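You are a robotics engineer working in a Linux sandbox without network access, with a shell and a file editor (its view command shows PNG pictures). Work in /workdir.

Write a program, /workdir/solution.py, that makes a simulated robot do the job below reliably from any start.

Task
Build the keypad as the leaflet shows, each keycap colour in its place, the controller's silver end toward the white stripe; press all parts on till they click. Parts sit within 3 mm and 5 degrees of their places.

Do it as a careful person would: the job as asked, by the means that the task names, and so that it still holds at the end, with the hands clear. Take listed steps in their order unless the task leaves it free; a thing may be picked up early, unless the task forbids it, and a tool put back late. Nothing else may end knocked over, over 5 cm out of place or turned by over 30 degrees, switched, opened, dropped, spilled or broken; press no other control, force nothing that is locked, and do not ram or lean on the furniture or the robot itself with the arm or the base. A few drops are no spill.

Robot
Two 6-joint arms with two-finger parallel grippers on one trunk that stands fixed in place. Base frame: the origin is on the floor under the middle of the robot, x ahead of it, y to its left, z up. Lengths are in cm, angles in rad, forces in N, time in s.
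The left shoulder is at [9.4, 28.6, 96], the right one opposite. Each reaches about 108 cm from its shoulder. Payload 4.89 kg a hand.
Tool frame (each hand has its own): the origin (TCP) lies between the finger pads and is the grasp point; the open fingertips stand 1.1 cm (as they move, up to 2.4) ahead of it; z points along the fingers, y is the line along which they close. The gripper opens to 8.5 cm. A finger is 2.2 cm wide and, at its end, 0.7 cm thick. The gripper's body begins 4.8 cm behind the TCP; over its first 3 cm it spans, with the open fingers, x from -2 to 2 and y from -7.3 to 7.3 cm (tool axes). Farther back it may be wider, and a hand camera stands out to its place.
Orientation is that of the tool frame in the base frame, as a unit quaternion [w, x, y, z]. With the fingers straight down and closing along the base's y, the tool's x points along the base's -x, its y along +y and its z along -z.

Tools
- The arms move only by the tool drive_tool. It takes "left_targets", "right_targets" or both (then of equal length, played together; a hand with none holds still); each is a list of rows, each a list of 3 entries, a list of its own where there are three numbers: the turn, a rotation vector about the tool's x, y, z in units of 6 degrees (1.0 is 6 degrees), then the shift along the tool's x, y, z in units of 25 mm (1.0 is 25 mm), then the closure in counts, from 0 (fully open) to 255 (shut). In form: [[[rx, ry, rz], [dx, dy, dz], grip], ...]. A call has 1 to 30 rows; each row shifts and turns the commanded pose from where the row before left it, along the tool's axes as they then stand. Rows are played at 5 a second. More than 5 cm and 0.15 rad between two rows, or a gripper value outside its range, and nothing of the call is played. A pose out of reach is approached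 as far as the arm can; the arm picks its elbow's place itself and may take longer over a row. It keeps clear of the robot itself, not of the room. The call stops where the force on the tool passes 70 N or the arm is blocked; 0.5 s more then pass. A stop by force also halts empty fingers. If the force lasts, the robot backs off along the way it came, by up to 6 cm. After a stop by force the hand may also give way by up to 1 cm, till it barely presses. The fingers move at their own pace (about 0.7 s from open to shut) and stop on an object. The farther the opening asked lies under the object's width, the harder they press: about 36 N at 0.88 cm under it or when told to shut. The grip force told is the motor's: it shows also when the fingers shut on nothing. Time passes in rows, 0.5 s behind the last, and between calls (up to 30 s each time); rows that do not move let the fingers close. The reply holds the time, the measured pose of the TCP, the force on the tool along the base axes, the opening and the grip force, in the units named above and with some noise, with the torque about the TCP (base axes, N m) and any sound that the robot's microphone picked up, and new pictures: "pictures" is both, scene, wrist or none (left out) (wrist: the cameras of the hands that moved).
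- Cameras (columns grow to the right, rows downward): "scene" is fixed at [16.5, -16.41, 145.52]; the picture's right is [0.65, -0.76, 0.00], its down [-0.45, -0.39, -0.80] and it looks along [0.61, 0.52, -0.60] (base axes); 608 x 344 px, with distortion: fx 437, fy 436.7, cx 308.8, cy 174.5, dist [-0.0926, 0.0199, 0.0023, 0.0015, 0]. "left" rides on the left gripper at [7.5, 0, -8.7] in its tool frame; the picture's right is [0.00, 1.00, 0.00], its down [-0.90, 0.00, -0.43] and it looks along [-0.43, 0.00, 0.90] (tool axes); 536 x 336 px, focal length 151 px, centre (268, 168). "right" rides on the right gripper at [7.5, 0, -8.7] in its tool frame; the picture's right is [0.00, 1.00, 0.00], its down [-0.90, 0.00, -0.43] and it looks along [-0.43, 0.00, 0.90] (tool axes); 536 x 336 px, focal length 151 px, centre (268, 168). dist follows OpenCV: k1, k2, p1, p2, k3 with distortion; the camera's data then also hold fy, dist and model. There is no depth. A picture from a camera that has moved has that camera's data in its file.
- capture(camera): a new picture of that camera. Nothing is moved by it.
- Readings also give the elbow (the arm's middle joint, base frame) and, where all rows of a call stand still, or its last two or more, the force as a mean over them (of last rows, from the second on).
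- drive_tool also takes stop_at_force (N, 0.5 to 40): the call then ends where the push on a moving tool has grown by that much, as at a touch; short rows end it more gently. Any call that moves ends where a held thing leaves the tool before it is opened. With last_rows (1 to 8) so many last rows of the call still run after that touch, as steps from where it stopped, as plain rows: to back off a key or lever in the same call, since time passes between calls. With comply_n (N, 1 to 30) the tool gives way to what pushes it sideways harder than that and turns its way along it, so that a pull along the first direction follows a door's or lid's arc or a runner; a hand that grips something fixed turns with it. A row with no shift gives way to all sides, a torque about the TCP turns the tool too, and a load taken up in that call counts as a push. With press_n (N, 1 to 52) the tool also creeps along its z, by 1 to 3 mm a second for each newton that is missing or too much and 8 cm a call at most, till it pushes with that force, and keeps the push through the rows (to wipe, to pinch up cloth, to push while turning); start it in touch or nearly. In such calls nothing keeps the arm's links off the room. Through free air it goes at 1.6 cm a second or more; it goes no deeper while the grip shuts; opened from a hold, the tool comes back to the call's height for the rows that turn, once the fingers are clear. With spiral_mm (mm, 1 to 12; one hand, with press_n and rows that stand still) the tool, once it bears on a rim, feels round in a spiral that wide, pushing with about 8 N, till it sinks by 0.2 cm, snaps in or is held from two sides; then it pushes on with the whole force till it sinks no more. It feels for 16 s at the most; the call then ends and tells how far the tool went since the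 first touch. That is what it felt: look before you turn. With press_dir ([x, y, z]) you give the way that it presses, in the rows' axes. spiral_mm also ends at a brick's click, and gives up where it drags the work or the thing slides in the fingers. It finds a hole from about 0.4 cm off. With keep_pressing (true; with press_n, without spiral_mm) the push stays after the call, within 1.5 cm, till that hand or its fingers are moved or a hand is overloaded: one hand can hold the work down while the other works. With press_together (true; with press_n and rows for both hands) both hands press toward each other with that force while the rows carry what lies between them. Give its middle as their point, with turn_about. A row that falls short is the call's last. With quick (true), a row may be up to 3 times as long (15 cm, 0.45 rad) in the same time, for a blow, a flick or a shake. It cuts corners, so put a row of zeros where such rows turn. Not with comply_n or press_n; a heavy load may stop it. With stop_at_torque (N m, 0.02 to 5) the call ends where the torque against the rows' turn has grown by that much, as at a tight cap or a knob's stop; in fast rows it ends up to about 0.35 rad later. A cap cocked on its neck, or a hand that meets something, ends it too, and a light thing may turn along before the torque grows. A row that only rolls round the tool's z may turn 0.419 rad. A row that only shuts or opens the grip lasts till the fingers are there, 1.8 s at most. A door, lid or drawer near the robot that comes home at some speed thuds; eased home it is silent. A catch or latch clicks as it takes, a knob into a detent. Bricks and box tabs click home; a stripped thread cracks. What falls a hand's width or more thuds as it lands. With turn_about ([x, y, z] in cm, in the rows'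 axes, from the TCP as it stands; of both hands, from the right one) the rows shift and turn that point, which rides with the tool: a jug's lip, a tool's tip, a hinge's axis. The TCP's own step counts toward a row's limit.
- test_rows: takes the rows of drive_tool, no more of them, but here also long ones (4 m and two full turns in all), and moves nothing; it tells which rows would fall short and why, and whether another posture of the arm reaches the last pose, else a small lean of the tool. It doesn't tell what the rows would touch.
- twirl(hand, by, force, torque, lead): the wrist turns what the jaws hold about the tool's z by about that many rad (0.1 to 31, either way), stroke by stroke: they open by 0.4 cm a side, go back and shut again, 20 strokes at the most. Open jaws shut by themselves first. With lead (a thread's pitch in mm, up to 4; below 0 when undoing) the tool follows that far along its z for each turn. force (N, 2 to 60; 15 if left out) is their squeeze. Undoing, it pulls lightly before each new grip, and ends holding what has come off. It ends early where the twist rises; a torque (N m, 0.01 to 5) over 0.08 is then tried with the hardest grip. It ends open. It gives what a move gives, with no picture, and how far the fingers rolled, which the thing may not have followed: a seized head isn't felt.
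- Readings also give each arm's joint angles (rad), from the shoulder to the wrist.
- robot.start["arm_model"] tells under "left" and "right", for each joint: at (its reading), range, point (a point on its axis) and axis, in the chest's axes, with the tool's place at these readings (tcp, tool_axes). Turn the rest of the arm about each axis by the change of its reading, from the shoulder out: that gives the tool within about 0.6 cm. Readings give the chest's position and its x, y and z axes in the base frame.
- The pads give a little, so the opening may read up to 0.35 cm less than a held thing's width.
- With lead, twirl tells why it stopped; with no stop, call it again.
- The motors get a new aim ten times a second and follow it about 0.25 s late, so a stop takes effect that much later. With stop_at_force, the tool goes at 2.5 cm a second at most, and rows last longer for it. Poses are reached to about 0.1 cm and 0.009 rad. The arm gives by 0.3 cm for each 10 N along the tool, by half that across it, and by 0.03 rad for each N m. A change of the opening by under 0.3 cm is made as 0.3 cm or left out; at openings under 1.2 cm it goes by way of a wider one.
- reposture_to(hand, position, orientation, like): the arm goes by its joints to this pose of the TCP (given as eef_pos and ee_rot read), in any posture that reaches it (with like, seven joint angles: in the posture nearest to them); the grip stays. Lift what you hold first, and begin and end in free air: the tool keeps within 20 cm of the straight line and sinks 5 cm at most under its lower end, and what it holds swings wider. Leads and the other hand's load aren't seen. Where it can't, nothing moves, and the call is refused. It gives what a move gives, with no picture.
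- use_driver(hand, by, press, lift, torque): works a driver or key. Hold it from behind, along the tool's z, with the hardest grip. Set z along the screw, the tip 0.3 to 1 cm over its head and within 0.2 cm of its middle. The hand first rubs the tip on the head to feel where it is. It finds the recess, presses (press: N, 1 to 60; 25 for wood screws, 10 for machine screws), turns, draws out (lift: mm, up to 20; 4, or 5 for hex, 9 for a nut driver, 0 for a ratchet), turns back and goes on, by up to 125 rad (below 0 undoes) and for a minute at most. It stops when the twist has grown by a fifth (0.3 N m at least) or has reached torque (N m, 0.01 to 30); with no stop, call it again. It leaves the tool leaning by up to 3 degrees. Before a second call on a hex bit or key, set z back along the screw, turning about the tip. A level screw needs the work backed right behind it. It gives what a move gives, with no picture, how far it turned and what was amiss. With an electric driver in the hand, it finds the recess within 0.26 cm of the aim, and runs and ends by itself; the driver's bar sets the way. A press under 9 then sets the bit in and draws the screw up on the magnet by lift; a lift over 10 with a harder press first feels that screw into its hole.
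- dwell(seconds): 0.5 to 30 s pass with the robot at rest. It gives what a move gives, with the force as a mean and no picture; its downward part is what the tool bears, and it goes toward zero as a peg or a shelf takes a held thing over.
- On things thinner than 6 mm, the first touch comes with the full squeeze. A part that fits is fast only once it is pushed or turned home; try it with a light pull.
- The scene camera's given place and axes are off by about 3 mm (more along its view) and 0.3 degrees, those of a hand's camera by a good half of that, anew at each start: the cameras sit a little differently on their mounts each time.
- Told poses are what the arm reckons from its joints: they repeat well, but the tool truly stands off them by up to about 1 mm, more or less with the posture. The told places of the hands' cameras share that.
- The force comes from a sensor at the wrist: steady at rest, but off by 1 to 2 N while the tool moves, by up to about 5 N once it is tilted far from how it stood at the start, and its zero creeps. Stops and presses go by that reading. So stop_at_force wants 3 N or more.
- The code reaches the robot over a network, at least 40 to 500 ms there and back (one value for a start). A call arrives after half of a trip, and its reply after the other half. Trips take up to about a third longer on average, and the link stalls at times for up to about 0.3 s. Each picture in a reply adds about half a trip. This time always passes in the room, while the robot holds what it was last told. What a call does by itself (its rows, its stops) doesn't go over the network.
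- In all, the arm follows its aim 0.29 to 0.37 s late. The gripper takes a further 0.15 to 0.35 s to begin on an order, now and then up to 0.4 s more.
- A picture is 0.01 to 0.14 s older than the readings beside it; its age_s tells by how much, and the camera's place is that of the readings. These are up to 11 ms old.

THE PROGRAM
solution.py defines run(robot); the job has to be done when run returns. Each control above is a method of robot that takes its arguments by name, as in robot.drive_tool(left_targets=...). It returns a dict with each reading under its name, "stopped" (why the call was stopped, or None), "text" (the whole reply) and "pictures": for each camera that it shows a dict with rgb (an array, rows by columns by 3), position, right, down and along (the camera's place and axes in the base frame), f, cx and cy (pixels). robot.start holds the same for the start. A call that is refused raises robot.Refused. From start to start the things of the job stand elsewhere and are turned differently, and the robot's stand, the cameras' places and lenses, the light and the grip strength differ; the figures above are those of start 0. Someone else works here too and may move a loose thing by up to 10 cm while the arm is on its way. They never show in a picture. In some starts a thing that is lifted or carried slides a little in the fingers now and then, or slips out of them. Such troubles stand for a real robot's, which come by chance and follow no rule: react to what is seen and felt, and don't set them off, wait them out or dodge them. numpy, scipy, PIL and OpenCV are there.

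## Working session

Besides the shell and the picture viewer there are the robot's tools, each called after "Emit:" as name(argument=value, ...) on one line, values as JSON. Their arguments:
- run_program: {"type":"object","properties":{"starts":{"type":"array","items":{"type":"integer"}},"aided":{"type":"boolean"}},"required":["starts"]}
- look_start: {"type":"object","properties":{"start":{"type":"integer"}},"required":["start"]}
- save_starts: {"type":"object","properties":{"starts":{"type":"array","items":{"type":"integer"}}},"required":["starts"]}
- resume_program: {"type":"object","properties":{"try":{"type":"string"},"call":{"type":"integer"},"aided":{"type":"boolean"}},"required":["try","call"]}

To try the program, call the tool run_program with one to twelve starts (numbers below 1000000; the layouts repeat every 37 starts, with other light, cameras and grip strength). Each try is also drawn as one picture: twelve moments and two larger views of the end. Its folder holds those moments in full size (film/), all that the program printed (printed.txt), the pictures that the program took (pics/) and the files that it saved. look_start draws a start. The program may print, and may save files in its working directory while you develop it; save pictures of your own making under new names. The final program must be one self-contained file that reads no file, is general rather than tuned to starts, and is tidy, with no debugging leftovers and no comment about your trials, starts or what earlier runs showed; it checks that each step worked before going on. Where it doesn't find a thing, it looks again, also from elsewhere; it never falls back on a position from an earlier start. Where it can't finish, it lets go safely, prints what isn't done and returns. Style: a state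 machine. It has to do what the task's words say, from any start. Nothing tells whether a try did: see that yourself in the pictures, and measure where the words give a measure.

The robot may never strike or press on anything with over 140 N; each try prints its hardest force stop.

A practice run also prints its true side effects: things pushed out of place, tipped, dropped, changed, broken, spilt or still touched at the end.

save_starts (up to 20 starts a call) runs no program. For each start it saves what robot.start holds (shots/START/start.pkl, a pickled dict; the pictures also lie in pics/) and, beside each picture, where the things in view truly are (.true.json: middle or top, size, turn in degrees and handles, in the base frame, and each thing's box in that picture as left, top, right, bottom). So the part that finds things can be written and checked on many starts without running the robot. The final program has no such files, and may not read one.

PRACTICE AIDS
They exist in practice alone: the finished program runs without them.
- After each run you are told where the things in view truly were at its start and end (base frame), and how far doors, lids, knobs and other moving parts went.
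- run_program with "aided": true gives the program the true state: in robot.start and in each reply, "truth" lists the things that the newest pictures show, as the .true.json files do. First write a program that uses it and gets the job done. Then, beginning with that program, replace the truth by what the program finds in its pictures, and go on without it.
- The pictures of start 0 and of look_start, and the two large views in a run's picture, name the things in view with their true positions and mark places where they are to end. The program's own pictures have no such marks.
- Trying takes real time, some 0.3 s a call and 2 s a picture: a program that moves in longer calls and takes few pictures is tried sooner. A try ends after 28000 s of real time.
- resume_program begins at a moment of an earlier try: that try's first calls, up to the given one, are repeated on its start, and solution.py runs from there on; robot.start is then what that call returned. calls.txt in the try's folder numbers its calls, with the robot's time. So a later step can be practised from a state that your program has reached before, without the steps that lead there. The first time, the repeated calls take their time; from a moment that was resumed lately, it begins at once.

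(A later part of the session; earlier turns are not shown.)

View /workdir/v/a.png

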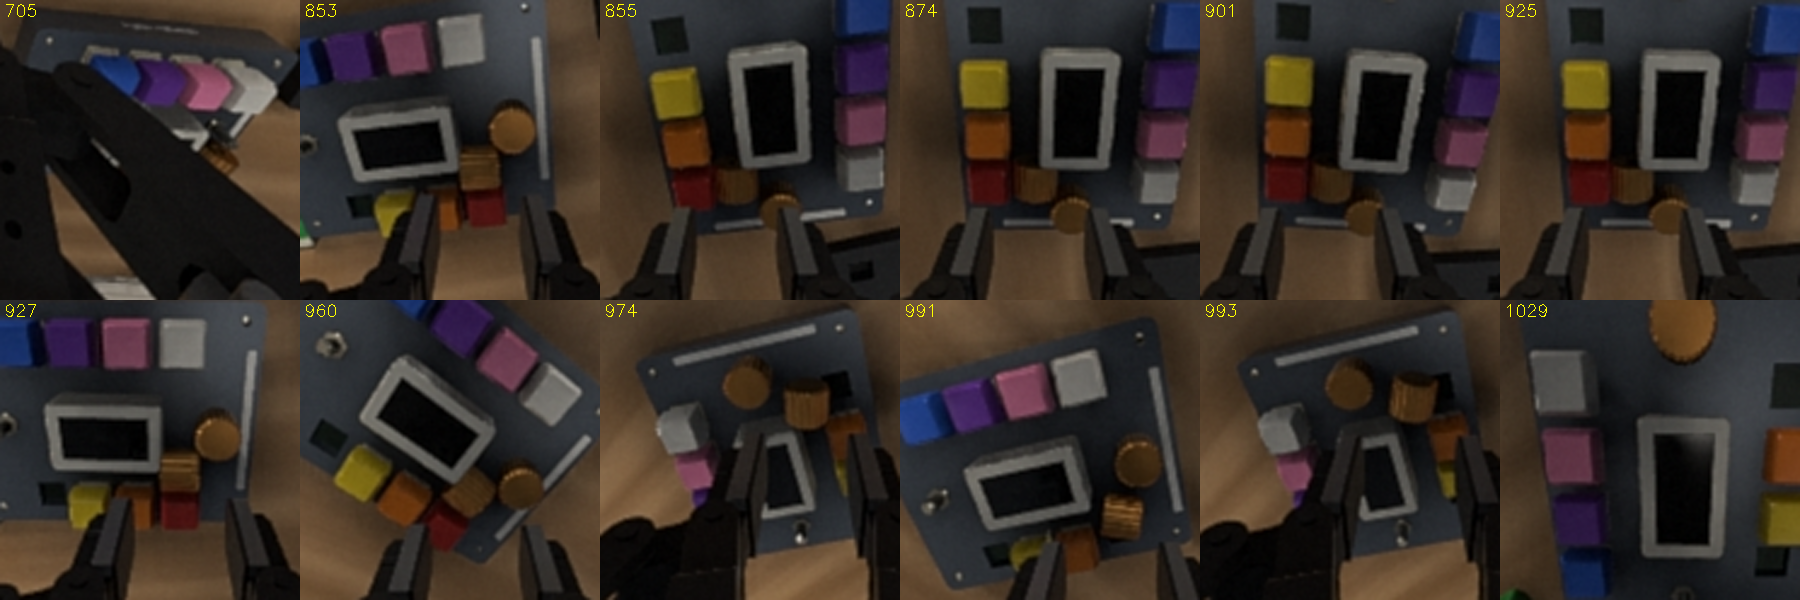

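```bash
cd /workdir && ls && ls src tools exp && wc -l src/* final_024.py
```

```text
exp
final_024.py
fp0.pkl
hard.pkl
hard_res.pkl
hard_res0.pkl
pics
runs
shots
solution.py
src
src_016
src_019
src_021
src_022
src_023
src_024
start0
tools
v
exp:
common.py
dev.py
drop.py
e1.py
e2.py
e3.py
e4.py
e5.py
knob.py

src:
a_head.py
b_kit.py
c_view.py
d_case.py
e_parts.py
e_spots.py
f_arm.py
g_plan.py
h_job.py

tools:
alltruth.py
an3.py
base.py
data.py
fp.py
hard.py
hs.py
ins.py
k1.py
k2.py
k3.py
k4.py
k5.py
lib.py
mk.py
odd.py
pairs.py
rect.py
rg.py
rp.py
rv.py
samples.py
sheet.py
sub.py
t1.py
t10.py
t11.py
t12.py
t13.py
t14.py
t15.py
t16.py
t17.py
t18.py
t19.py
t2.py
t20.py
t21.py
t22.py
t23.py
t24.py
t25.py
t26.py
t27.py
t28.py
t29.py
t3.py
t30.py
t31.py
t32.py
t33.py
t34.py
t35.py
t4.py
t5.py
t6.py
t7.py
t8.py
t9.py
tr.py
up.py
ver.py
why.py
    79 src/a_head.py
   181 src/b_kit.py
   153 src/c_view.py
   200 src/d_case.py
   183 src/e_parts.py
   203 src/e_spots.py
    98 src/f_arm.py
   210 src/g_plan.py
   420 src/h_job.py
  1727 final_024.py
  3454 total
```

```bash
cd /workdir && cat src/a_head.py src/b_kit.py src/c_view.py
```

```text
"""Builds the eight-key pad with the left arm, guided by the left hand's camera.

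Lengths are in cm and angles in rad. A part's own frame has its origin under
the middle of the upright part; the case's x runs away from the white stripe.
"""
from collections import Counter
from dataclasses import dataclass, field, replace
from enum import Enum, auto
from functools import cached_property, partial
from itertools import islice, permutations, product

import cv2
import numpy as np
from scipy.optimize import least_squares
from scipy.spatial.transform import Rotation

X, Y, Z = np.eye(3)
QUARTER = np.pi / 2


# ------------------------------------------------------------------ geometry

def turn(vector):
    return Rotation.from_rotvec(vector).as_matrix()


def wrap(angle, period=2 * np.pi):
    return (angle + period / 2) % period - period / 2


def heading(vector):
    return float(np.arctan2(vector[1], vector[0]))


def angle_between(a, b):
    return float(np.arccos(np.clip(a @ b, -1, 1)))


@dataclass(frozen=True)
class Pose:
    p: np.ndarray
    R: np.ndarray = field(default_factory=lambda: np.eye(3))

    def __matmul__(self, other):
        return Pose(self.p + self.R @ other.p, self.R @ other.R)

    def __call__(self, points):
        return np.asarray(points, float) @ self.R.T + self.p

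    def inverse(self):
        return Pose(-self.R.T @ self.p, self.R.T)

    def shifted(self, by):
        return Pose(self.p + by, self.R)

    @property
    def yaw(self):
        return heading(self.R[:, 0])


def flat_pose(x, y, z, yaw=0.0):
    return Pose(np.array([x, y, z], float), turn(yaw * Z))


def hand_axes(yaw, lean=0.0):
    """Fingers down. At yaw 0 the camera is on the robot's side; a lean over 0 lifts it."""
    return turn(yaw * Z) @ np.diag([-1.0, 1.0, -1.0]) @ turn(lean * Y)


def hand_yaw(R):
    return wrap(heading(R[:, 1]) - QUARTER)


def hand_lean(R):
    return float(np.arctan2(R[2, 0], -R[2, 2]))


def box_corners(xs, ys, zs):
    return np.array([(x, y, z) for x in xs for y in ys for z in zs], float)


# -------------------------------------------------------------------- the kit

# Colours as they look in a picture that is balanced so that lit wood is WOOD.
WOOD = np.array([145.0, 110.0, 76.0])
PAINT = {
    "red": (186, 55, 50), "orange": (226, 120, 37), "yellow": (224, 190, 43), "green": (55, 143, 67),
    "white": (214, 204, 188), "pink": (234, 135, 166), "purple": (103, 55, 149), "blue": (54, 93, 182),
    "cream": (201, 186, 159), "stem": (100, 52, 33), "black": (30, 30, 31), "brass": (185, 125, 60),
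    "board": (42, 72, 155), "silver": (190, 186, 180), "case": (78, 81, 84), "socket": (62, 100, 72),
    "teal": (64, 126, 124), "housing": (52, 52, 51), "gold": (150, 116, 52),
}


@dataclass(frozen=True)
class Solid:
    """A convex piece of a part: an outline at its foot joined to one at its top."""
    foot: np.ndarray
    top: np.ndarray
    colour: np.ndarray
    gloss: float = 0.0               # how much of the wood's colour its upright faces take on

    @cached_property
    def corners(self):
        return np.vstack([self.foot, self.top])

    @cached_property
    def faces(self):
        """Corner indices of the sides and of the two ends, anticlockwise from outside."""
        n = len(self.top)
        ring = np.arange(n)
        return np.c_[ring, (ring + 1) % n, n + (ring + 1) % n, n + ring], np.array([n + ring, ring[::-1]])


def block(z0, z1, half0, half1, paint, x=0.0, y=0.0, shade=1.0):
    signs = np.array([(1, 1), (-1, 1), (-1, -1), (1, -1)])
    foot, top = (np.c_[signs * half + (x, y), np.full(4, z)] for half, z in ((half0, z0), (half1, z1)))
    return Solid(foot, top, shade * np.array(PAINT[paint]))


def drum(z0, z1, radius0, radius1, paint, shade=1.0):
    angles = np.arange(10) * np.pi / 5
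    ring = np.c_[np.cos(angles), np.sin(angles)]
    foot, top = (np.c_[radius * ring, np.full(10, z)] for radius, z in ((radius0, z0), (radius1, z1)))
    return Solid(foot, top, shade * np.array(PAINT[paint]), gloss=1.0)


@dataclass(frozen=True, eq=False)
class Kind:
    name: str
    paints: tuple                    # the ones that catch the eye
    solids: tuple                    # from its foot up
    period: float                    # the smallest turn about its z after which it looks the same
    tilts: tuple                     # degrees by which it can lie tilted, beside upright
    grip_height: float               # of the fingertips over its foot
    seat: float                      # height of its foot over the case's, once it is home
    lead: float                      # how far over its seat it can first touch
    hand_yaw: float = 0.0            # how it is held, so that the fingers miss its neighbours on the case
    hollow: bool = False             # whether only the hole in its foot tells its ends apart

    @cached_property
    def corners(self):
        return np.vstack([solid.corners for solid in self.solids])

    @cached_property
    def size(self):
        return np.ptp(self.corners, axis=0)

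    @cached_property
    def middle(self):
        return self.size[2] / 2 * Z

    @cached_property
    def radius(self):
        return float(np.linalg.norm(self.corners - self.middle, axis=1).max())

    @cached_property
    def rests(self):
        """The ways it can lie on something flat, upright first."""
        axes = (X, Y) if self.period > QUARTER else (X,)
        return [np.eye(3)] + [turn(np.radians(tilt) * axis) for axis in axes for tilt in self.tilts
                              if axis is X or tilt < 180]

    @cached_property
    def mounting_hand(self):
        """The tool's pose in the part's frame when it is pressed on."""
        return Pose((self.grip_height + TIP) * Z, hand_axes(self.hand_yaw))

    @cached_property
    def likenesses(self):
        """The turns about its z that leave it the same."""
        return [Pose(np.zeros(3), turn(angle * Z)) for angle in np.arange(0, 6.28, self.period or np.pi / 12)]

    def resting(self, x, y, floor, R):
        """Its pose when it lies on the floor with its middle over x, y."""
        return Pose(np.array([x, y, floor - (self.corners @ R[2]).min()]) - R @ self.middle * (1, 1, 0), R)


SWITCH = Kind("switch", ("cream", "stem"), (
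    block(0.0, 0.3, 0.19, 0.19, "housing"),
    block(0.3, 0.8, 0.6, 0.69, "housing"),
    block(0.8, 0.9, 0.78, 0.78, "cream"),
    block(0.9, 1.42, 0.75, 0.66, "cream"),
    block(1.42, 1.8, 0.31, 0.22, "stem"),
), QUARTER, (37, 72, 102, 140, 180), grip_height=0.99, seat=1.2, lead=0.8)
CAPS = {colour: Kind(f"{colour} keycap", (colour,), (
    block(-0.01, 0.0, 0.4, 0.4, colour, shade=0.4),
    block(0.0, 1.2, 0.89, 0.82, colour),
), QUARTER, (93, 180), grip_height=0.3, seat=2.68, lead=0.4, hollow=True)
    for colour in ("red", "orange", "yellow", "green", "white", "pink", "purple", "blue")}
CONTROLLER = Kind("controller", ("board", "silver"), (
    *(block(0.0, 0.35, (1.5, 0.04), (1.5, 0.04), "gold", y=y) for y in (0.76, -0.76)),
    *(block(0.35, 0.62, (1.5, 0.12), (1.5, 0.12), "black", y=y) for y in (0.76, -0.76)),
    block(0.62, 0.78, (1.69, 0.93), (1.69, 0.93), "board"),
    block(0.78, 0.88, 0.33, 0.33, "black", x=0.5),
    block(0.78, 1.2, (0.6, 0.65), (0.6, 0.65), "silver", x=-1.02),
), 4 * QUARTER, (90, -90, 180), grip_height=0.4, seat=2.25, lead=0.5)
SCREEN = Kind("screen", ("white",), (
    block(-0.01, 0.0, (2.2, 1.3), (2.2, 1.3), "white", shade=0.5),
    block(0.0, 1.9, (2.39, 1.49), (2.39, 1.49), "white"),
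    block(1.9, 1.91, (1.87, 0.97), (1.87, 0.97), "black"),
), 2 * QUARTER, (90, 180), grip_height=0.7, seat=2.0, lead=1.5, hand_yaw=QUARTER)
KNOB = Kind("knob", ("brass",), (
    drum(-0.01, 0.0, 0.33, 0.33, "brass", shade=0.15),
    drum(0.0, 1.7, 1.06, 1.03, "brass"),
), 0.0, (90, 180), grip_height=0.4, seat=2.25, lead=1.2, hollow=True)
KINDS = (SWITCH, *CAPS.values(), CONTROLLER, SCREEN, KNOB)

CASE_HALF = np.array([6.8, 5.4])
CASE_TOP = 2.0
HOLE_HALF = 0.7
HOLES = [(x, y) for y in (3.8, -3.8) for x in (-3.3, -1.1, 1.1, 3.3)]
HOLE_RIMS = [box_corners((x - HOLE_HALF, x + HOLE_HALF), (y - HOLE_HALF, y + HOLE_HALF), (CASE_TOP,)) for x, y in HOLES]
SHAFTS = [(-4.9, 0.0), (4.9, 0.0)]
STRIPE_X, STRIPE_HALF = -6.32, (0.2, 3.45)
CASE_BODY = box_corners((-6.8, 6.8), (-5.4, 5.4), (0.0, CASE_TOP))
CASE_FACE = box_corners((-6.8, 6.8), (-5.4, 5.4), (CASE_TOP,))
STRIPE = box_corners((STRIPE_X - 0.2, STRIPE_X + 0.2), (-3.5, 3.5), (CASE_TOP,))
SCREWS = [box_corners((5.9 * x, 6.8 * x), (4.5 * y, 5.4 * y), (CASE_TOP,)) for x in (-1, 1) for y in (-1, 1)]
SOCKET_BOARD = box_corners((-2.0, 2.0), (-1.3, 1.3), (CASE_TOP,))
SOCKET = box_corners((-1.6, 1.6), (-0.9, 0.9), (CASE_TOP, 2.7))
SHAFT_BODIES = [box_corners((x - 0.4, x + 0.4), (y - 0.4, y + 0.4), (CASE_TOP, 3.4)) for x, y in SHAFTS]
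TRAY_TOP = 1.4


@dataclass(frozen=True)
class Place:
    kind: Kind
    x: float
    y: float

    @property
    def pose(self):
        return flat_pose(self.x, self.y, self.kind.seat)

    @property
    def corners(self):
        return self.pose(self.kind.corners)

    def shares_spot_with(self, other):
        return (self.x, self.y) == (other.x, other.y)

    def __str__(self):
        return f"{self.kind.name} at ({self.x:+.1f}, {self.y:+.1f})"


# The leaflet's steps, in its order.
LEAFLET = (
    *(Place(SWITCH, x, y) for x, y in HOLES),
    *(Place(cap, x, y) for cap, (x, y) in zip(CAPS.values(), HOLES)),
    Place(CONTROLLER, 0.0, 0.0),
    Place(SCREEN, 0.0, 0.0),
    *(Place(KNOB, x, y) for x, y in SHAFTS),
)

# The workplace.
BENCH = ((52, 112), (-6, 96))        # x and y ranges that are searched
USUAL_BENCH_Z = 74.0
WALL_Y = 93.0
LEAFLET_X, LEAFLET_SLANT = 96.0, 0.58        # the nearest that a leaflet's foot stands, and how it leans back


# ------------------------------------------------------------------- pictures

CAMERA_MOUNT = Pose(np.array([7.5, 0.0, -8.7]), turn(-0.445 * Y) @ turn(QUARTER * Z))
TIP = 2.42


def chroma(rgb):
    logs = np.log(np.maximum(rgb, 0) + 6.0)
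    return logs[..., ::2] - logs[..., 1:2]


def disc(radius):
    return cv2.getStructuringElement(cv2.MORPH_ELLIPSE, (2 * int(radius) + 1,) * 2)


def grown(mask, radius):
    return cv2.dilate(mask.astype(np.uint8), disc(radius)) > 0


def shrunk(mask, radius):
    return ~grown(~mask, radius)


def without_slivers(mask, radius):
    return grown(shrunk(mask, radius), radius)


def hull_of(mask):
    hull = np.zeros(mask.shape, np.uint8)
    if mask.any():
        cv2.fillConvexPoly(hull, cv2.convexHull(cv2.findNonZero(mask.astype(np.uint8))), 1)
    return hull > 0


class View:
    """A white-balanced picture from the hand's camera and the place it was taken from."""

    def __init__(self, picture, opening, mount_error):
        rgb = picture["rgb"].astype(np.float32)
        sharp = rgb @ np.float32((0.299, 0.587, 0.114))
        rgb += (cv2.GaussianBlur(sharp, (0, 0), 1.0) - sharp)[..., None]        # as soft as the camera's colours are
        woody = (np.linalg.norm(chroma(rgb) - chroma(WOOD), axis=2) < 0.25) & (rgb[..., 0] > 45)
        gain = np.ones(3, np.float32)
        if woody.sum() > 2000:
            wood = rgb[woody]
            gain = (WOOD / np.median(wood / wood[:, 1:2], axis=0) / np.median(wood[:, 1])).astype(np.float32)
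        self.rgb, self.brightness = rgb * gain, sharp * gain[1]
        self.f = picture["f"]
        self.centre = np.array([picture["cx"], picture["cy"]]) - 0.5
        axes = np.array([picture["right"], picture["down"], picture["along"]]).T
        self.told = Pose(np.array(picture["position"], float), Rotation.from_matrix(axes).as_matrix())
        self.tool = self.told @ CAMERA_MOUNT.inverse()
        self.opening = opening
        self.correct(mount_error)

    def correct(self, mount_error):
        self.camera = self.told @ Pose(mount_error[:3], turn(mount_error[3:]))

    def project(self, points):
        local = (points - self.camera.p) @ self.camera.R
        return self.centre + self.f * local[..., :2] / np.maximum(local[..., 2:], 0.5)

    def on_plane(self, pixels, z):
        flat = (np.asarray(pixels, float) - self.centre) / self.f
        rays = np.concatenate([flat, np.ones_like(flat[..., :1])], axis=-1) @ self.camera.R.T
        return self.camera.p + rays * (z - self.camera.p[2]) / np.minimum(rays[..., 2:], -0.05)

    def sample(self, image, points):
        """The image's values at a two-dimensional array of places; 0 outside of it."""
        pixels = self.project(points).astype(np.float32)
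        return cv2.remap(image, pixels[..., 0], pixels[..., 1], cv2.INTER_LINEAR)

    def shows(self, mask, points):
        return self.sample(mask.astype(np.float32), points) > 0.5

    def covered_by(self, bodies, margin=0):
        """Mask of the pixels that these convex bodies, each given by its corners, cover."""
        mask = np.zeros(self.rgb.shape[:2], np.uint8)
        for corners in bodies:
            hull = cv2.convexHull(np.clip(self.project(corners), -2000, 2000).astype(np.float32))
            cv2.fillConvexPoly(mask, np.round(hull * 16).astype(np.int32), 1, shift=4)
        return grown(mask, margin)

    @cached_property
    def own_hand(self):
        gap = self.opening / 2
        bodies = [box_corners((-2.2, 2.6), (-4.0, 4.0), (-7.5, -4.7))]
        for side in (-1, 1):
            pad = box_corners((-1.12, 1.12), (side * (gap - 0.03), side * (gap + 0.75)), (-1.5, TIP))
            back = box_corners((-0.8, 0.8), (side * gap, side * (gap + 1.5)), (-1.5, 0.6))
            link = box_corners((-1.3, 1.3), (side * (gap + 0.5), side * (gap + 2.9)), (-2.6, -1.7))
            root = box_corners((-1.6, 1.6), (side * 1.2, side * (5.6 + 0.3 * gap)), (-7.0, -5.4))
            inner = box_corners((-1.9, 1.9), (side * (gap - 0.05), side * (gap + 1.2)), (-2.8, -1.4))
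            bodies += [pad, back, np.vstack([link, root]), np.vstack([inner, root])]
        return self.covered_by([self.tool(body) for body in bodies], margin=1)

    @cached_property
    def chroma(self):
        return chroma(self.rgb)

    def coloured_like(self, colour, margin):
        return np.linalg.norm(self.chroma - chroma(np.float32(colour)), axis=2) < margin

    @cached_property
    def wood(self):
        return self.coloured_like(WOOD, 0.14)

    @cached_property
    def case_grey(self):
        return self.coloured_like(PAINT["case"], 0.13) & (self.rgb[..., 1] > 45) & (self.rgb[..., 1] < 150)

    @cached_property
    def card(self):
        return self.coloured_like(PAINT["teal"], 0.2)

    @cached_property
    def dull(self):
        """The pixels that have the colour of something a part can lie on, or are too dark to tell."""
        dark = (self.rgb.max(axis=2) < 66) & (np.ptp(self.rgb, axis=2) < 26)
        red, green, blue = np.moveaxis(self.rgb, 2, 0)
        grey_level = self.level_of(self.case_grey | dark, 12, PAINT["case"])
        pale = (blue < red) & (green > np.minimum(1.6 * grey_level + 10, 112))
        return self.wood | self.card | self.case_grey & ~pale | dark

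    @cached_property
    def light(self):
        """How bright the wood nearby is, as a share of its usual brightness."""
        return self.level_of(self.wood, 6, WOOD) / WOOD[1]

    def edge_share(self, body):
        """Along how much of a convex body's outline the colour changes."""
        corners = cv2.convexHull(self.project(body).astype(np.float32))[:, 0]
        points, normals = [], []
        for start, step in zip(corners, np.roll(corners, -1, axis=0) - corners):
            length = np.linalg.norm(step)
            points += [start + step * along / length for along in np.arange(0.5, length)]
            normals += [step[::-1] * (1, -1) / length for _ in np.arange(0.5, length)]
        grid = np.float32(np.array(points)[:, None] + np.array(normals)[:, None] * np.arange(-3, 3)[:, None])
        logs = np.log(np.maximum(cv2.remap(self.rgb, grid[..., 0], grid[..., 1], cv2.INTER_LINEAR), 0) + 15)
        return float((np.ptp(logs, axis=1).max(axis=1) > 0.2).mean())

    def level_of(self, mask, spread, usual):
        """The mean brightness of the mask's pixels nearby; where there are none, that of the usual colour."""
        mask = (mask & ~self.own_hand).astype(np.float32)
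        total, weight = (cv2.GaussianBlur(image, (0, 0), spread) for image in (mask * self.rgb[..., 1], mask))
        return (total + 0.01 * usual[1]) / (weight + 0.01)

    @cached_property
    def greyness(self):
        """Nought on wood, whether it is lit or in shade."""
        return self.rgb[..., 2] - self.rgb[..., 0] * np.float32(WOOD[2] / WOOD[0])
```

```bash
cd /workdir && cat src/h_job.py
```

```text
# -------------------------------------------------------------------- the job

TRAVEL_HEIGHT = 8.3                  # of the TCP over the bench: a held part clears the finished keypad
TOUCH_FORCE, PRESS_FORCE, PUSH_FORCE = 7, 27, 36
TRIES_PER_PLACE = 16
SWEEPS_PER_PLACE = 8
MOST_SETBACKS = 80


class Setback(Exception):
    """A step didn't turn out as it should have."""


class State(Enum):
    MAKE_ROOM = auto()
    FIND_CASE = auto()
    FEEL_BENCH = auto()
    CALIBRATE = auto()
    CHOOSE = auto()
    SURVEY = auto()
    APPROACH = auto()
    GRIP = auto()
    SET_DOWN = auto()
    CARRY = auto()
    INSERT = auto()
    PUSH_HOME = auto()
    RECOVER = auto()
    FINISH = auto()
    DONE = auto()


class Job:
    """One method for each state: it does that step, checks it, and gives the next state."""

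    def __init__(self, robot):
        self.robot = robot
        self.arm = Arm(robot, "left")
        self.bench_z = USUAL_BENCH_Z
        self.mount_error = np.zeros(6)
        self.calibrated = False
        self.keypad = None
        self.to_do = list(LEAFLET)
        self.loose = []              # sightings of the parts that lie about
        self.viewpoints = []         # those of the present search that are still to come
        self.failed = []             # tool poses of grasps that came to nothing
        self.tries = Counter()
        self.part = None             # the one that is being fetched
        self.grasp = None
        self.gripped = 0.0           # the fingers' opening round the part that they hold; 0 if none

    def run(self):
        state = State.MAKE_ROOM
        while state is not State.DONE:
            try:
                state = getattr(self, state.name.lower())()
            except (Setback, self.robot.Refused, ValueError, cv2.error):
                self.tries["setbacks"] += 1
                state = State.DONE if state is State.FINISH else State.RECOVER
        left_out = [str(place) for place in LEAFLET if not self.keypad or place not in self.keypad.mounted]
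        print("Not mounted: " + "; ".join(left_out) if left_out else "The keypad is built.")

    # What the states share.

    @property
    def place(self):
        return self.to_do[0]

    @property
    def seat(self):
        return self.keypad.pose @ self.place.pose

    @property
    def held_bodies(self):
        return [(self.arm.pose @ self.grasp.hold)(1.2 * self.grasp.part.kind.corners)] if self.gripped else []

    def seat_of(self, part):
        return self.keypad.pose @ next(place.pose for place in (*self.to_do, *LEAFLET) if place.kind is part.kind)

    def over(self, point, height, R=hand_axes(0)):
        return Pose(np.array([point[0], point[1], self.bench_z + height]), R)

    def check(self, stopped=None):
        """Raises a setback if a move was cut short or the part no longer sits between the fingers as it did."""
        if stopped or self.gripped and self.arm.opening < self.gripped - 0.5:
            raise Setback

    def travel(self, goal):
        """Goes up, across and down to the goal, never turning the wrist the long way round."""
        start, low = self.arm.aim, self.bench_z + 6.4
        way = [self.over(pose.p, TRAVEL_HEIGHT, pose.R) if pose.p[2] < low else pose for pose in (start, goal)]
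        yaws = [hand_yaw(pose.R) for pose in way]
        if abs(yaws[1] - yaws[0]) > 2.8:
            way.insert(1, Pose((way[0].p + way[1].p) / 2, hand_axes(np.mean(yaws))))
        if way[0] is start:
            del way[0]
        if way[-1] is not goal:
            way.append(goal)
        self.check(self.arm.move(*way, step=3.0 if self.gripped else 4.5))

    def lift(self):
        """Goes straight up, till the hand and what it holds are clear of all that lies about."""
        tool = self.arm.aim
        ground = self.keypad.heights(tool.p, 2.0) if self.keypad else 0.0
        height = max(TRAVEL_HEIGHT, tool.p[2] - self.bench_z, ground + 4.5)
        return self.arm.move(self.over(tool.p, height, tool.R), step=2.0)

    def look(self, tool=None):
        if tool is not None:
            self.travel(tool)
        return View(self.robot.capture(camera="left")["pictures"]["left"], self.arm.opening, self.mount_error)

    def search(self, tool):
        view = self.look(tool)
        self.keypad.follow(view)
        return Search(view, self.keypad)

    def locate_keypad(self):
        """Looks for the keypad where it was last seen, then farther round."""
        for x, y, yaw in ((3, 0, 0), (3, 9, 0.7), (3, -9, -0.7), (12, 0, 0), (-7, 0, 0), (8, 16, 0), (8, -16, 0)):
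            tool = self.over(self.keypad.pose.p + (x, y, 0), 15, hand_axes(yaw, -0.2))
            if reachable(tool) and self.keypad.follow(self.look(tool), self.held_bodies):
                return
        raise Setback

    def forget(self, part):
        self.loose = [old for old in self.loose
                      if old.kind is not part.kind or np.linalg.norm(old.middle - part.middle) > 1.5]

    def note(self, parts):
        for part in parts:
            self.forget(part)
            self.loose.append(part)

    def let_go(self):
        self.gripped = 0.0
        self.arm.set_opening(self.arm.opening + 1.0)
        self.lift()

    def next_place(self, done):
        place = self.to_do.pop(0)
        if done:
            self.keypad.mounted.append(place)
        else:
            self.to_do = [other for other in self.to_do if not other.shares_spot_with(place)]
        self.failed, self.viewpoints = [], []
        return State.CHOOSE

    # Getting ready.

    def make_room(self):
        """Takes the right hand out of the left one's way."""
        right = Arm(self.robot, "right")
        self.check(right.move(Pose(np.array([46.0, -32.0, right.pose.p[2]]), right.pose.R)))
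        self.arm.grip = counts(0)
        return State.FIND_CASE

    def find_case(self):
        """Looks for the case from high up; with the hand turned another way each time round."""
        if self.tries["case"] == 5:
            return State.FINISH
        yaw = (0.0, 0.3, -0.6, 0.9, -1.2)[self.tries["case"]]
        self.tries["case"] += 1
        for point in ((74, 40), (87, 40), (80, 22), (80, 58), (64, 40)):
            view = self.look(self.over(point, 26, hand_axes(yaw)))
            for z in self.bench_z + np.array((0, -3, 3)):
                case = search_case(view, z, lambda pose: view.own_hand, free_height=True)
                if case is not None:
                    self.keypad, self.bench_z = Keypad(case), case.p[2]
                    return State.FEEL_BENCH
        return State.FIND_CASE

    def feel_bench(self):
        """Touches bare wood near the case: all heights are reckoned from it."""
        view = self.look(self.over((min(self.keypad.pose.p[0], 82), self.keypad.pose.p[1]), 15))
        for spot in Surroundings([view], self.keypad).free_spots(2.5)[:1]:
            self.travel(self.over(spot, TIP + 1.5))
            if self.arm.feel(self.over(spot, TIP - 1.5), step=0.12):
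                self.bench_z = self.arm.pose.p[2] - TIP
                self.keypad.pose = flat_pose(*self.keypad.pose.p[:2], self.bench_z, self.keypad.pose.yaw)
                return State.CALIBRATE
        raise Setback

    def calibrate(self):
        """Learns how the camera sits on the hand, from three views of the case."""
        views = []
        for yaw in (-1.5, 0.0, 1.5):
            tools = [self.over(self.keypad.pose.p + out * turn(yaw * Z)[:, 0], 8, hand_axes(yaw)) for out in (3, 0, -3)]
            views.append(self.look(next(filter(reachable, tools), tools[-1])))
        error, case, share = calibrate(views, self.keypad.pose)
        if share < 0.75:
            raise Setback
        self.mount_error, self.keypad.pose, self.calibrated = error, case, True
        for tool in sorted(survey_poses(self.keypad.pose, 0), key=lambda tool: heading(tool.p - (84, 50, 0))):
            self.note(self.search(tool).parts())
        return State.CHOOSE

    # Fetching a part.

    def choose(self):
        """Picks a sighting of the part that is due. Doubtful ones wait till more of the bench has been searched."""
        def doubt(part):
            misses = sum(np.linalg.norm(tool(TIP * Z) - part.middle) < 2.5 for tool in self.failed)
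            return 3 * (part.share < 0.55) + misses

        if not self.to_do:
            return State.FINISH
        parts = [part for part in self.loose
                 if part.kind is self.place.kind and doubt(part) < 3 * (1 + self.tries[self.place, "sweeps"])]
        if not parts:
            return State.SURVEY
        self.part = max(parts, key=lambda part: part.share + 0.3 * part.raised)
        return State.APPROACH

    def survey(self):
        """Looks from one more place for the part that is due."""
        sweeps = self.tries[self.place, "sweeps"]
        if sweeps >= SWEEPS_PER_PLACE:
            return self.next_place(done=False)
        self.arm.grip = counts(0)
        if not self.viewpoints:
            self.viewpoints = survey_poses(self.keypad.pose, sweeps + 1)
            self.viewpoints.sort(key=lambda tool: np.linalg.norm(tool.p - self.arm.aim.p))
            self.locate_keypad()
        tool = self.viewpoints.pop(0)
        self.tries[self.place, "sweeps"] += not self.viewpoints
        self.note(self.search(tool).parts())
        return State.CHOOSE

    def approach(self):
        """Looks at the part from close by, till it is seen where it was expected, and plans the grasp."""
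        self.forget(self.part)
        self.tries[self.place] += 1
        if self.tries[self.place] > TRIES_PER_PLACE:
            return self.next_place(done=False)
        for _ in range(3):
            expected, rough = self.part, plan_grasp(self.part, self.seat_of(self.part), failed=self.failed)
            tools = looking_poses(expected.middle, hand_yaw(rough.tool.R)) if rough else []
            if not tools:
                return State.CHOOSE
            if self.tries[self.place] % 2 == 0:
                tools.reverse()
            self.arm.grip = counts(rough.opening)
            searches = [self.search(tools[0])]
            part, neighbours = searches[0].find_again(expected)
            if part is None:
                self.note(searches[0].parts())
                return State.CHOOSE
            self.part = part
            if np.linalg.norm((part.middle - expected.middle)[:2]) < 1.0:
                break
        plain = part.in_the_open and part.tilt < 0.1 and part.share > 0.65
        if not plain or part.kind is KNOB or self.tries[self.place] > 1:
            searches.append(self.search(tools[-1]))
            self.part = study(*searches, part, neighbours)
        self.part = searches[0].right_end_up(self.part)
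        self.grasp = self.plan(self.part, searches)
        if self.grasp and self.grasp.blocked:
            return self.make_way(searches)
        return State.GRIP if self.grasp else State.CHOOSE

    def plan(self, part, searches):
        surroundings = Surroundings([search.view for search in searches], self.keypad, [part.corners])
        return plan_grasp(part, self.seat_of(part), surroundings, self.failed)

    def make_way(self, searches):
        """The part is hemmed in: turns to a loose neighbour that can be taken, if there is one."""
        def distance(part):
            return np.linalg.norm(part.middle - self.part.middle)

        for part in sorted((part for search in searches for part in search.parts()), key=distance):
            grasp = 1.0 < distance(part) < part.kind.radius + self.part.kind.radius + 2.0 and self.plan(part, searches)
            if grasp and not grasp.blocked:
                self.note([self.part])
                self.part = part
                return State.APPROACH
        return State.GRIP

    def grip(self):
        """Takes the part and lifts it. The fingers' opening tells whether they have it."""
        grasp, arm = self.grasp, self.arm
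        self.failed.append(grasp.tool)
        self.loose.append(self.part)
        arm.grip = counts(grasp.opening)
        self.travel(grasp.tool.shifted(4 * Z))
        short = arm.feel(grasp.tool, step=0.5 if self.part.in_the_open else 0.25)
        self.check(short > max(grasp.spare + 0.2, 0.4))
        if short:
            arm.rise(0.15)
        arm.set_opening(0)
        if not (grasp.width - 0.4 if grasp.direct else 0.4) < arm.opening < grasp.width + 0.3:
            self.let_go()
            raise Setback
        self.failed.pop()
        self.loose.pop()
        off, closing = arm.pose.p - grasp.tool.p, grasp.tool.R[:, 1]
        grasp.tool, self.gripped, self.viewpoints = grasp.tool.shifted(off - (off @ closing) * closing), arm.opening, []
        self.arm.clicked, self.tries["insertions"] = False, 0
        self.check(self.lift())
        return State.CARRY if grasp.direct and grasp.part.kind is self.place.kind else State.SET_DOWN

    def set_down(self):
        """Puts the held part on a free spot of the bench, the way that suits the next grasp."""
        grasp, here = self.grasp, self.arm.aim.p
        for point in ((min(here[0], 84), np.clip(here[1], 20, 66)), (78, 66), (78, 20), (86, 54), (76, 43)):
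            surroundings = Surroundings([self.look(self.over(point, 10))], self.keypad, self.held_bodies)
            for spot in surroundings.free_spots(grasp.part.kind.radius + 1.8)[:600:30]:
                for tool in release_poses(grasp, spot, self.seat_of(grasp.part))[:1]:
                    if surroundings.overlaps(tool, grasp.width, grasp.opening).max() > 0.3:
                        continue
                    self.travel(self.over(tool.p, TRAVEL_HEIGHT, tool.R))
                    short = self.arm.feel(tool.shifted(0.6 * Z)) or self.arm.feel(tool.shifted(0.03 * Z), step=0.2)
                    self.check(short > 1.2)
                    self.let_go()
                    self.note([Sighting(grasp.part.kind, tool @ grasp.hold, share=1.0)])
                    return State.CHOOSE
        raise Setback

    # Mounting it.

    def hovering(self, height):
        """The tool's pose that holds the part so high over its seat; None if the arm can't take it."""
        tools = mounting_poses(self.grasp.hold, self.place.kind, self.seat)
        return min(tools, key=lambda tool: abs(hand_yaw(tool.R) - hand_yaw(self.arm.aim.R)) + abs(hand_yaw(tool.R))
                   ).shifted(height * Z) if tools else None

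    def carry(self):
        """Brings the part over its seat and then just short of it, with a look at the keypad each time."""
        high, low = 4.9 - self.place.kind.seat, self.place.kind.lead + 0.4
        height, located = high, False
        for _ in range(7):
            tool = self.hovering(height)
            if tool is None:
                return State.SET_DOWN
            if height == high:
                self.travel(tool)
            else:
                self.check(self.arm.move(tool, step=1.5))
            seen = self.keypad.follow(self.look(), self.held_bodies)
            goal = self.hovering(height)
            if goal is None or np.linalg.norm(goal.p - tool.p) > (1.0 if height == high else 0.3):
                self.check(self.lift())
                height = high
            elif height == low:
                self.check(self.arm.settle(goal))
                return State.INSERT
            elif seen or located:
                height = low
            else:
                self.locate_keypad()
                located = True
        raise Setback

    def insert(self):
        """Presses the part on till it clicks; where it doesn't go in at once, it feels round for its hole."""
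        def gap():
            return (self.arm.pose @ self.grasp.hold).p[2] - self.seat.p[2]

        entered = 0.1 + self.place.kind.lead / 3
        self.tries["insertions"] += 1
        for force, rows, options in ((TOUCH_FORCE, 8, {}), (TOUCH_FORCE, 3, {"spiral_mm": 4}),
                                     (PRESS_FORCE, 3, {"spiral_mm": 5})):
            self.arm.press(force, rows, **options)
            if gap() < entered and not self.arm.clicked:
                self.arm.press(PRESS_FORCE, 8)
            if self.arm.clicked:
                self.let_go()
                return self.next_place(done=True)
            self.check()
            if gap() < entered - 0.1:
                return State.PUSH_HOME
        self.check(self.lift())
        return State.CARRY if self.tries["insertions"] < 2 else State.SET_DOWN

    def push_home(self):
        """The part seems to be in but hasn't clicked: lets go, looks, and pushes it down with the fingertips."""
        kind, R = self.place.kind, self.arm.aim.R
        self.let_go()
        self.arm.set_opening(0)
        if not self.search(Pose(self.seat(kind.middle) + 6.8 * Z, R)).confirms(kind, self.seat):
            raise Setback
        home = Pose(self.seat.p + (kind.size[2] + TIP) * Z, R)
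        self.check(self.arm.move(home.shifted((kind.lead + 0.5) * Z), step=1.5))
        self.arm.press(PUSH_FORCE, 18)
        seated = self.arm.clicked or abs(self.arm.pose.p[2] - home.p[2]) < 0.15
        self.lift()
        if not seated:
            raise Setback
        return self.next_place(done=True)

    # When something went wrong, and at the end.

    def recover(self):
        """Gets clear; then puts down what the hand holds, or looks round for what it lost."""
        self.lift()
        self.gripped = self.arm.opening if self.gripped and self.arm.opening > 0.3 else 0.0
        if self.tries["setbacks"] > MOST_SETBACKS:
            return State.FINISH
        if self.gripped:
            return State.SET_DOWN
        if not self.calibrated:
            return State.FIND_CASE
        self.arm.grip = counts(0)
        tools = [self.over(self.arm.aim.p + (out, 0, 0), 14, hand_axes(0, -0.2)) for out in (2, -3, -8)]
        self.note(self.search(next(filter(reachable, tools), tools[-1])).parts())
        return State.CHOOSE

    def finish(self):
        """Lets go of anything that is still held and takes the hand away."""
        if self.gripped:
            self.arm.feel(self.over(self.arm.aim.p, TIP, self.arm.aim.R))
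            self.let_go()
        self.arm.grip = counts(8.5)
        self.travel(self.over((62, 42), 26))
        return State.DONE


def run(robot):
    Job(robot).run()
```

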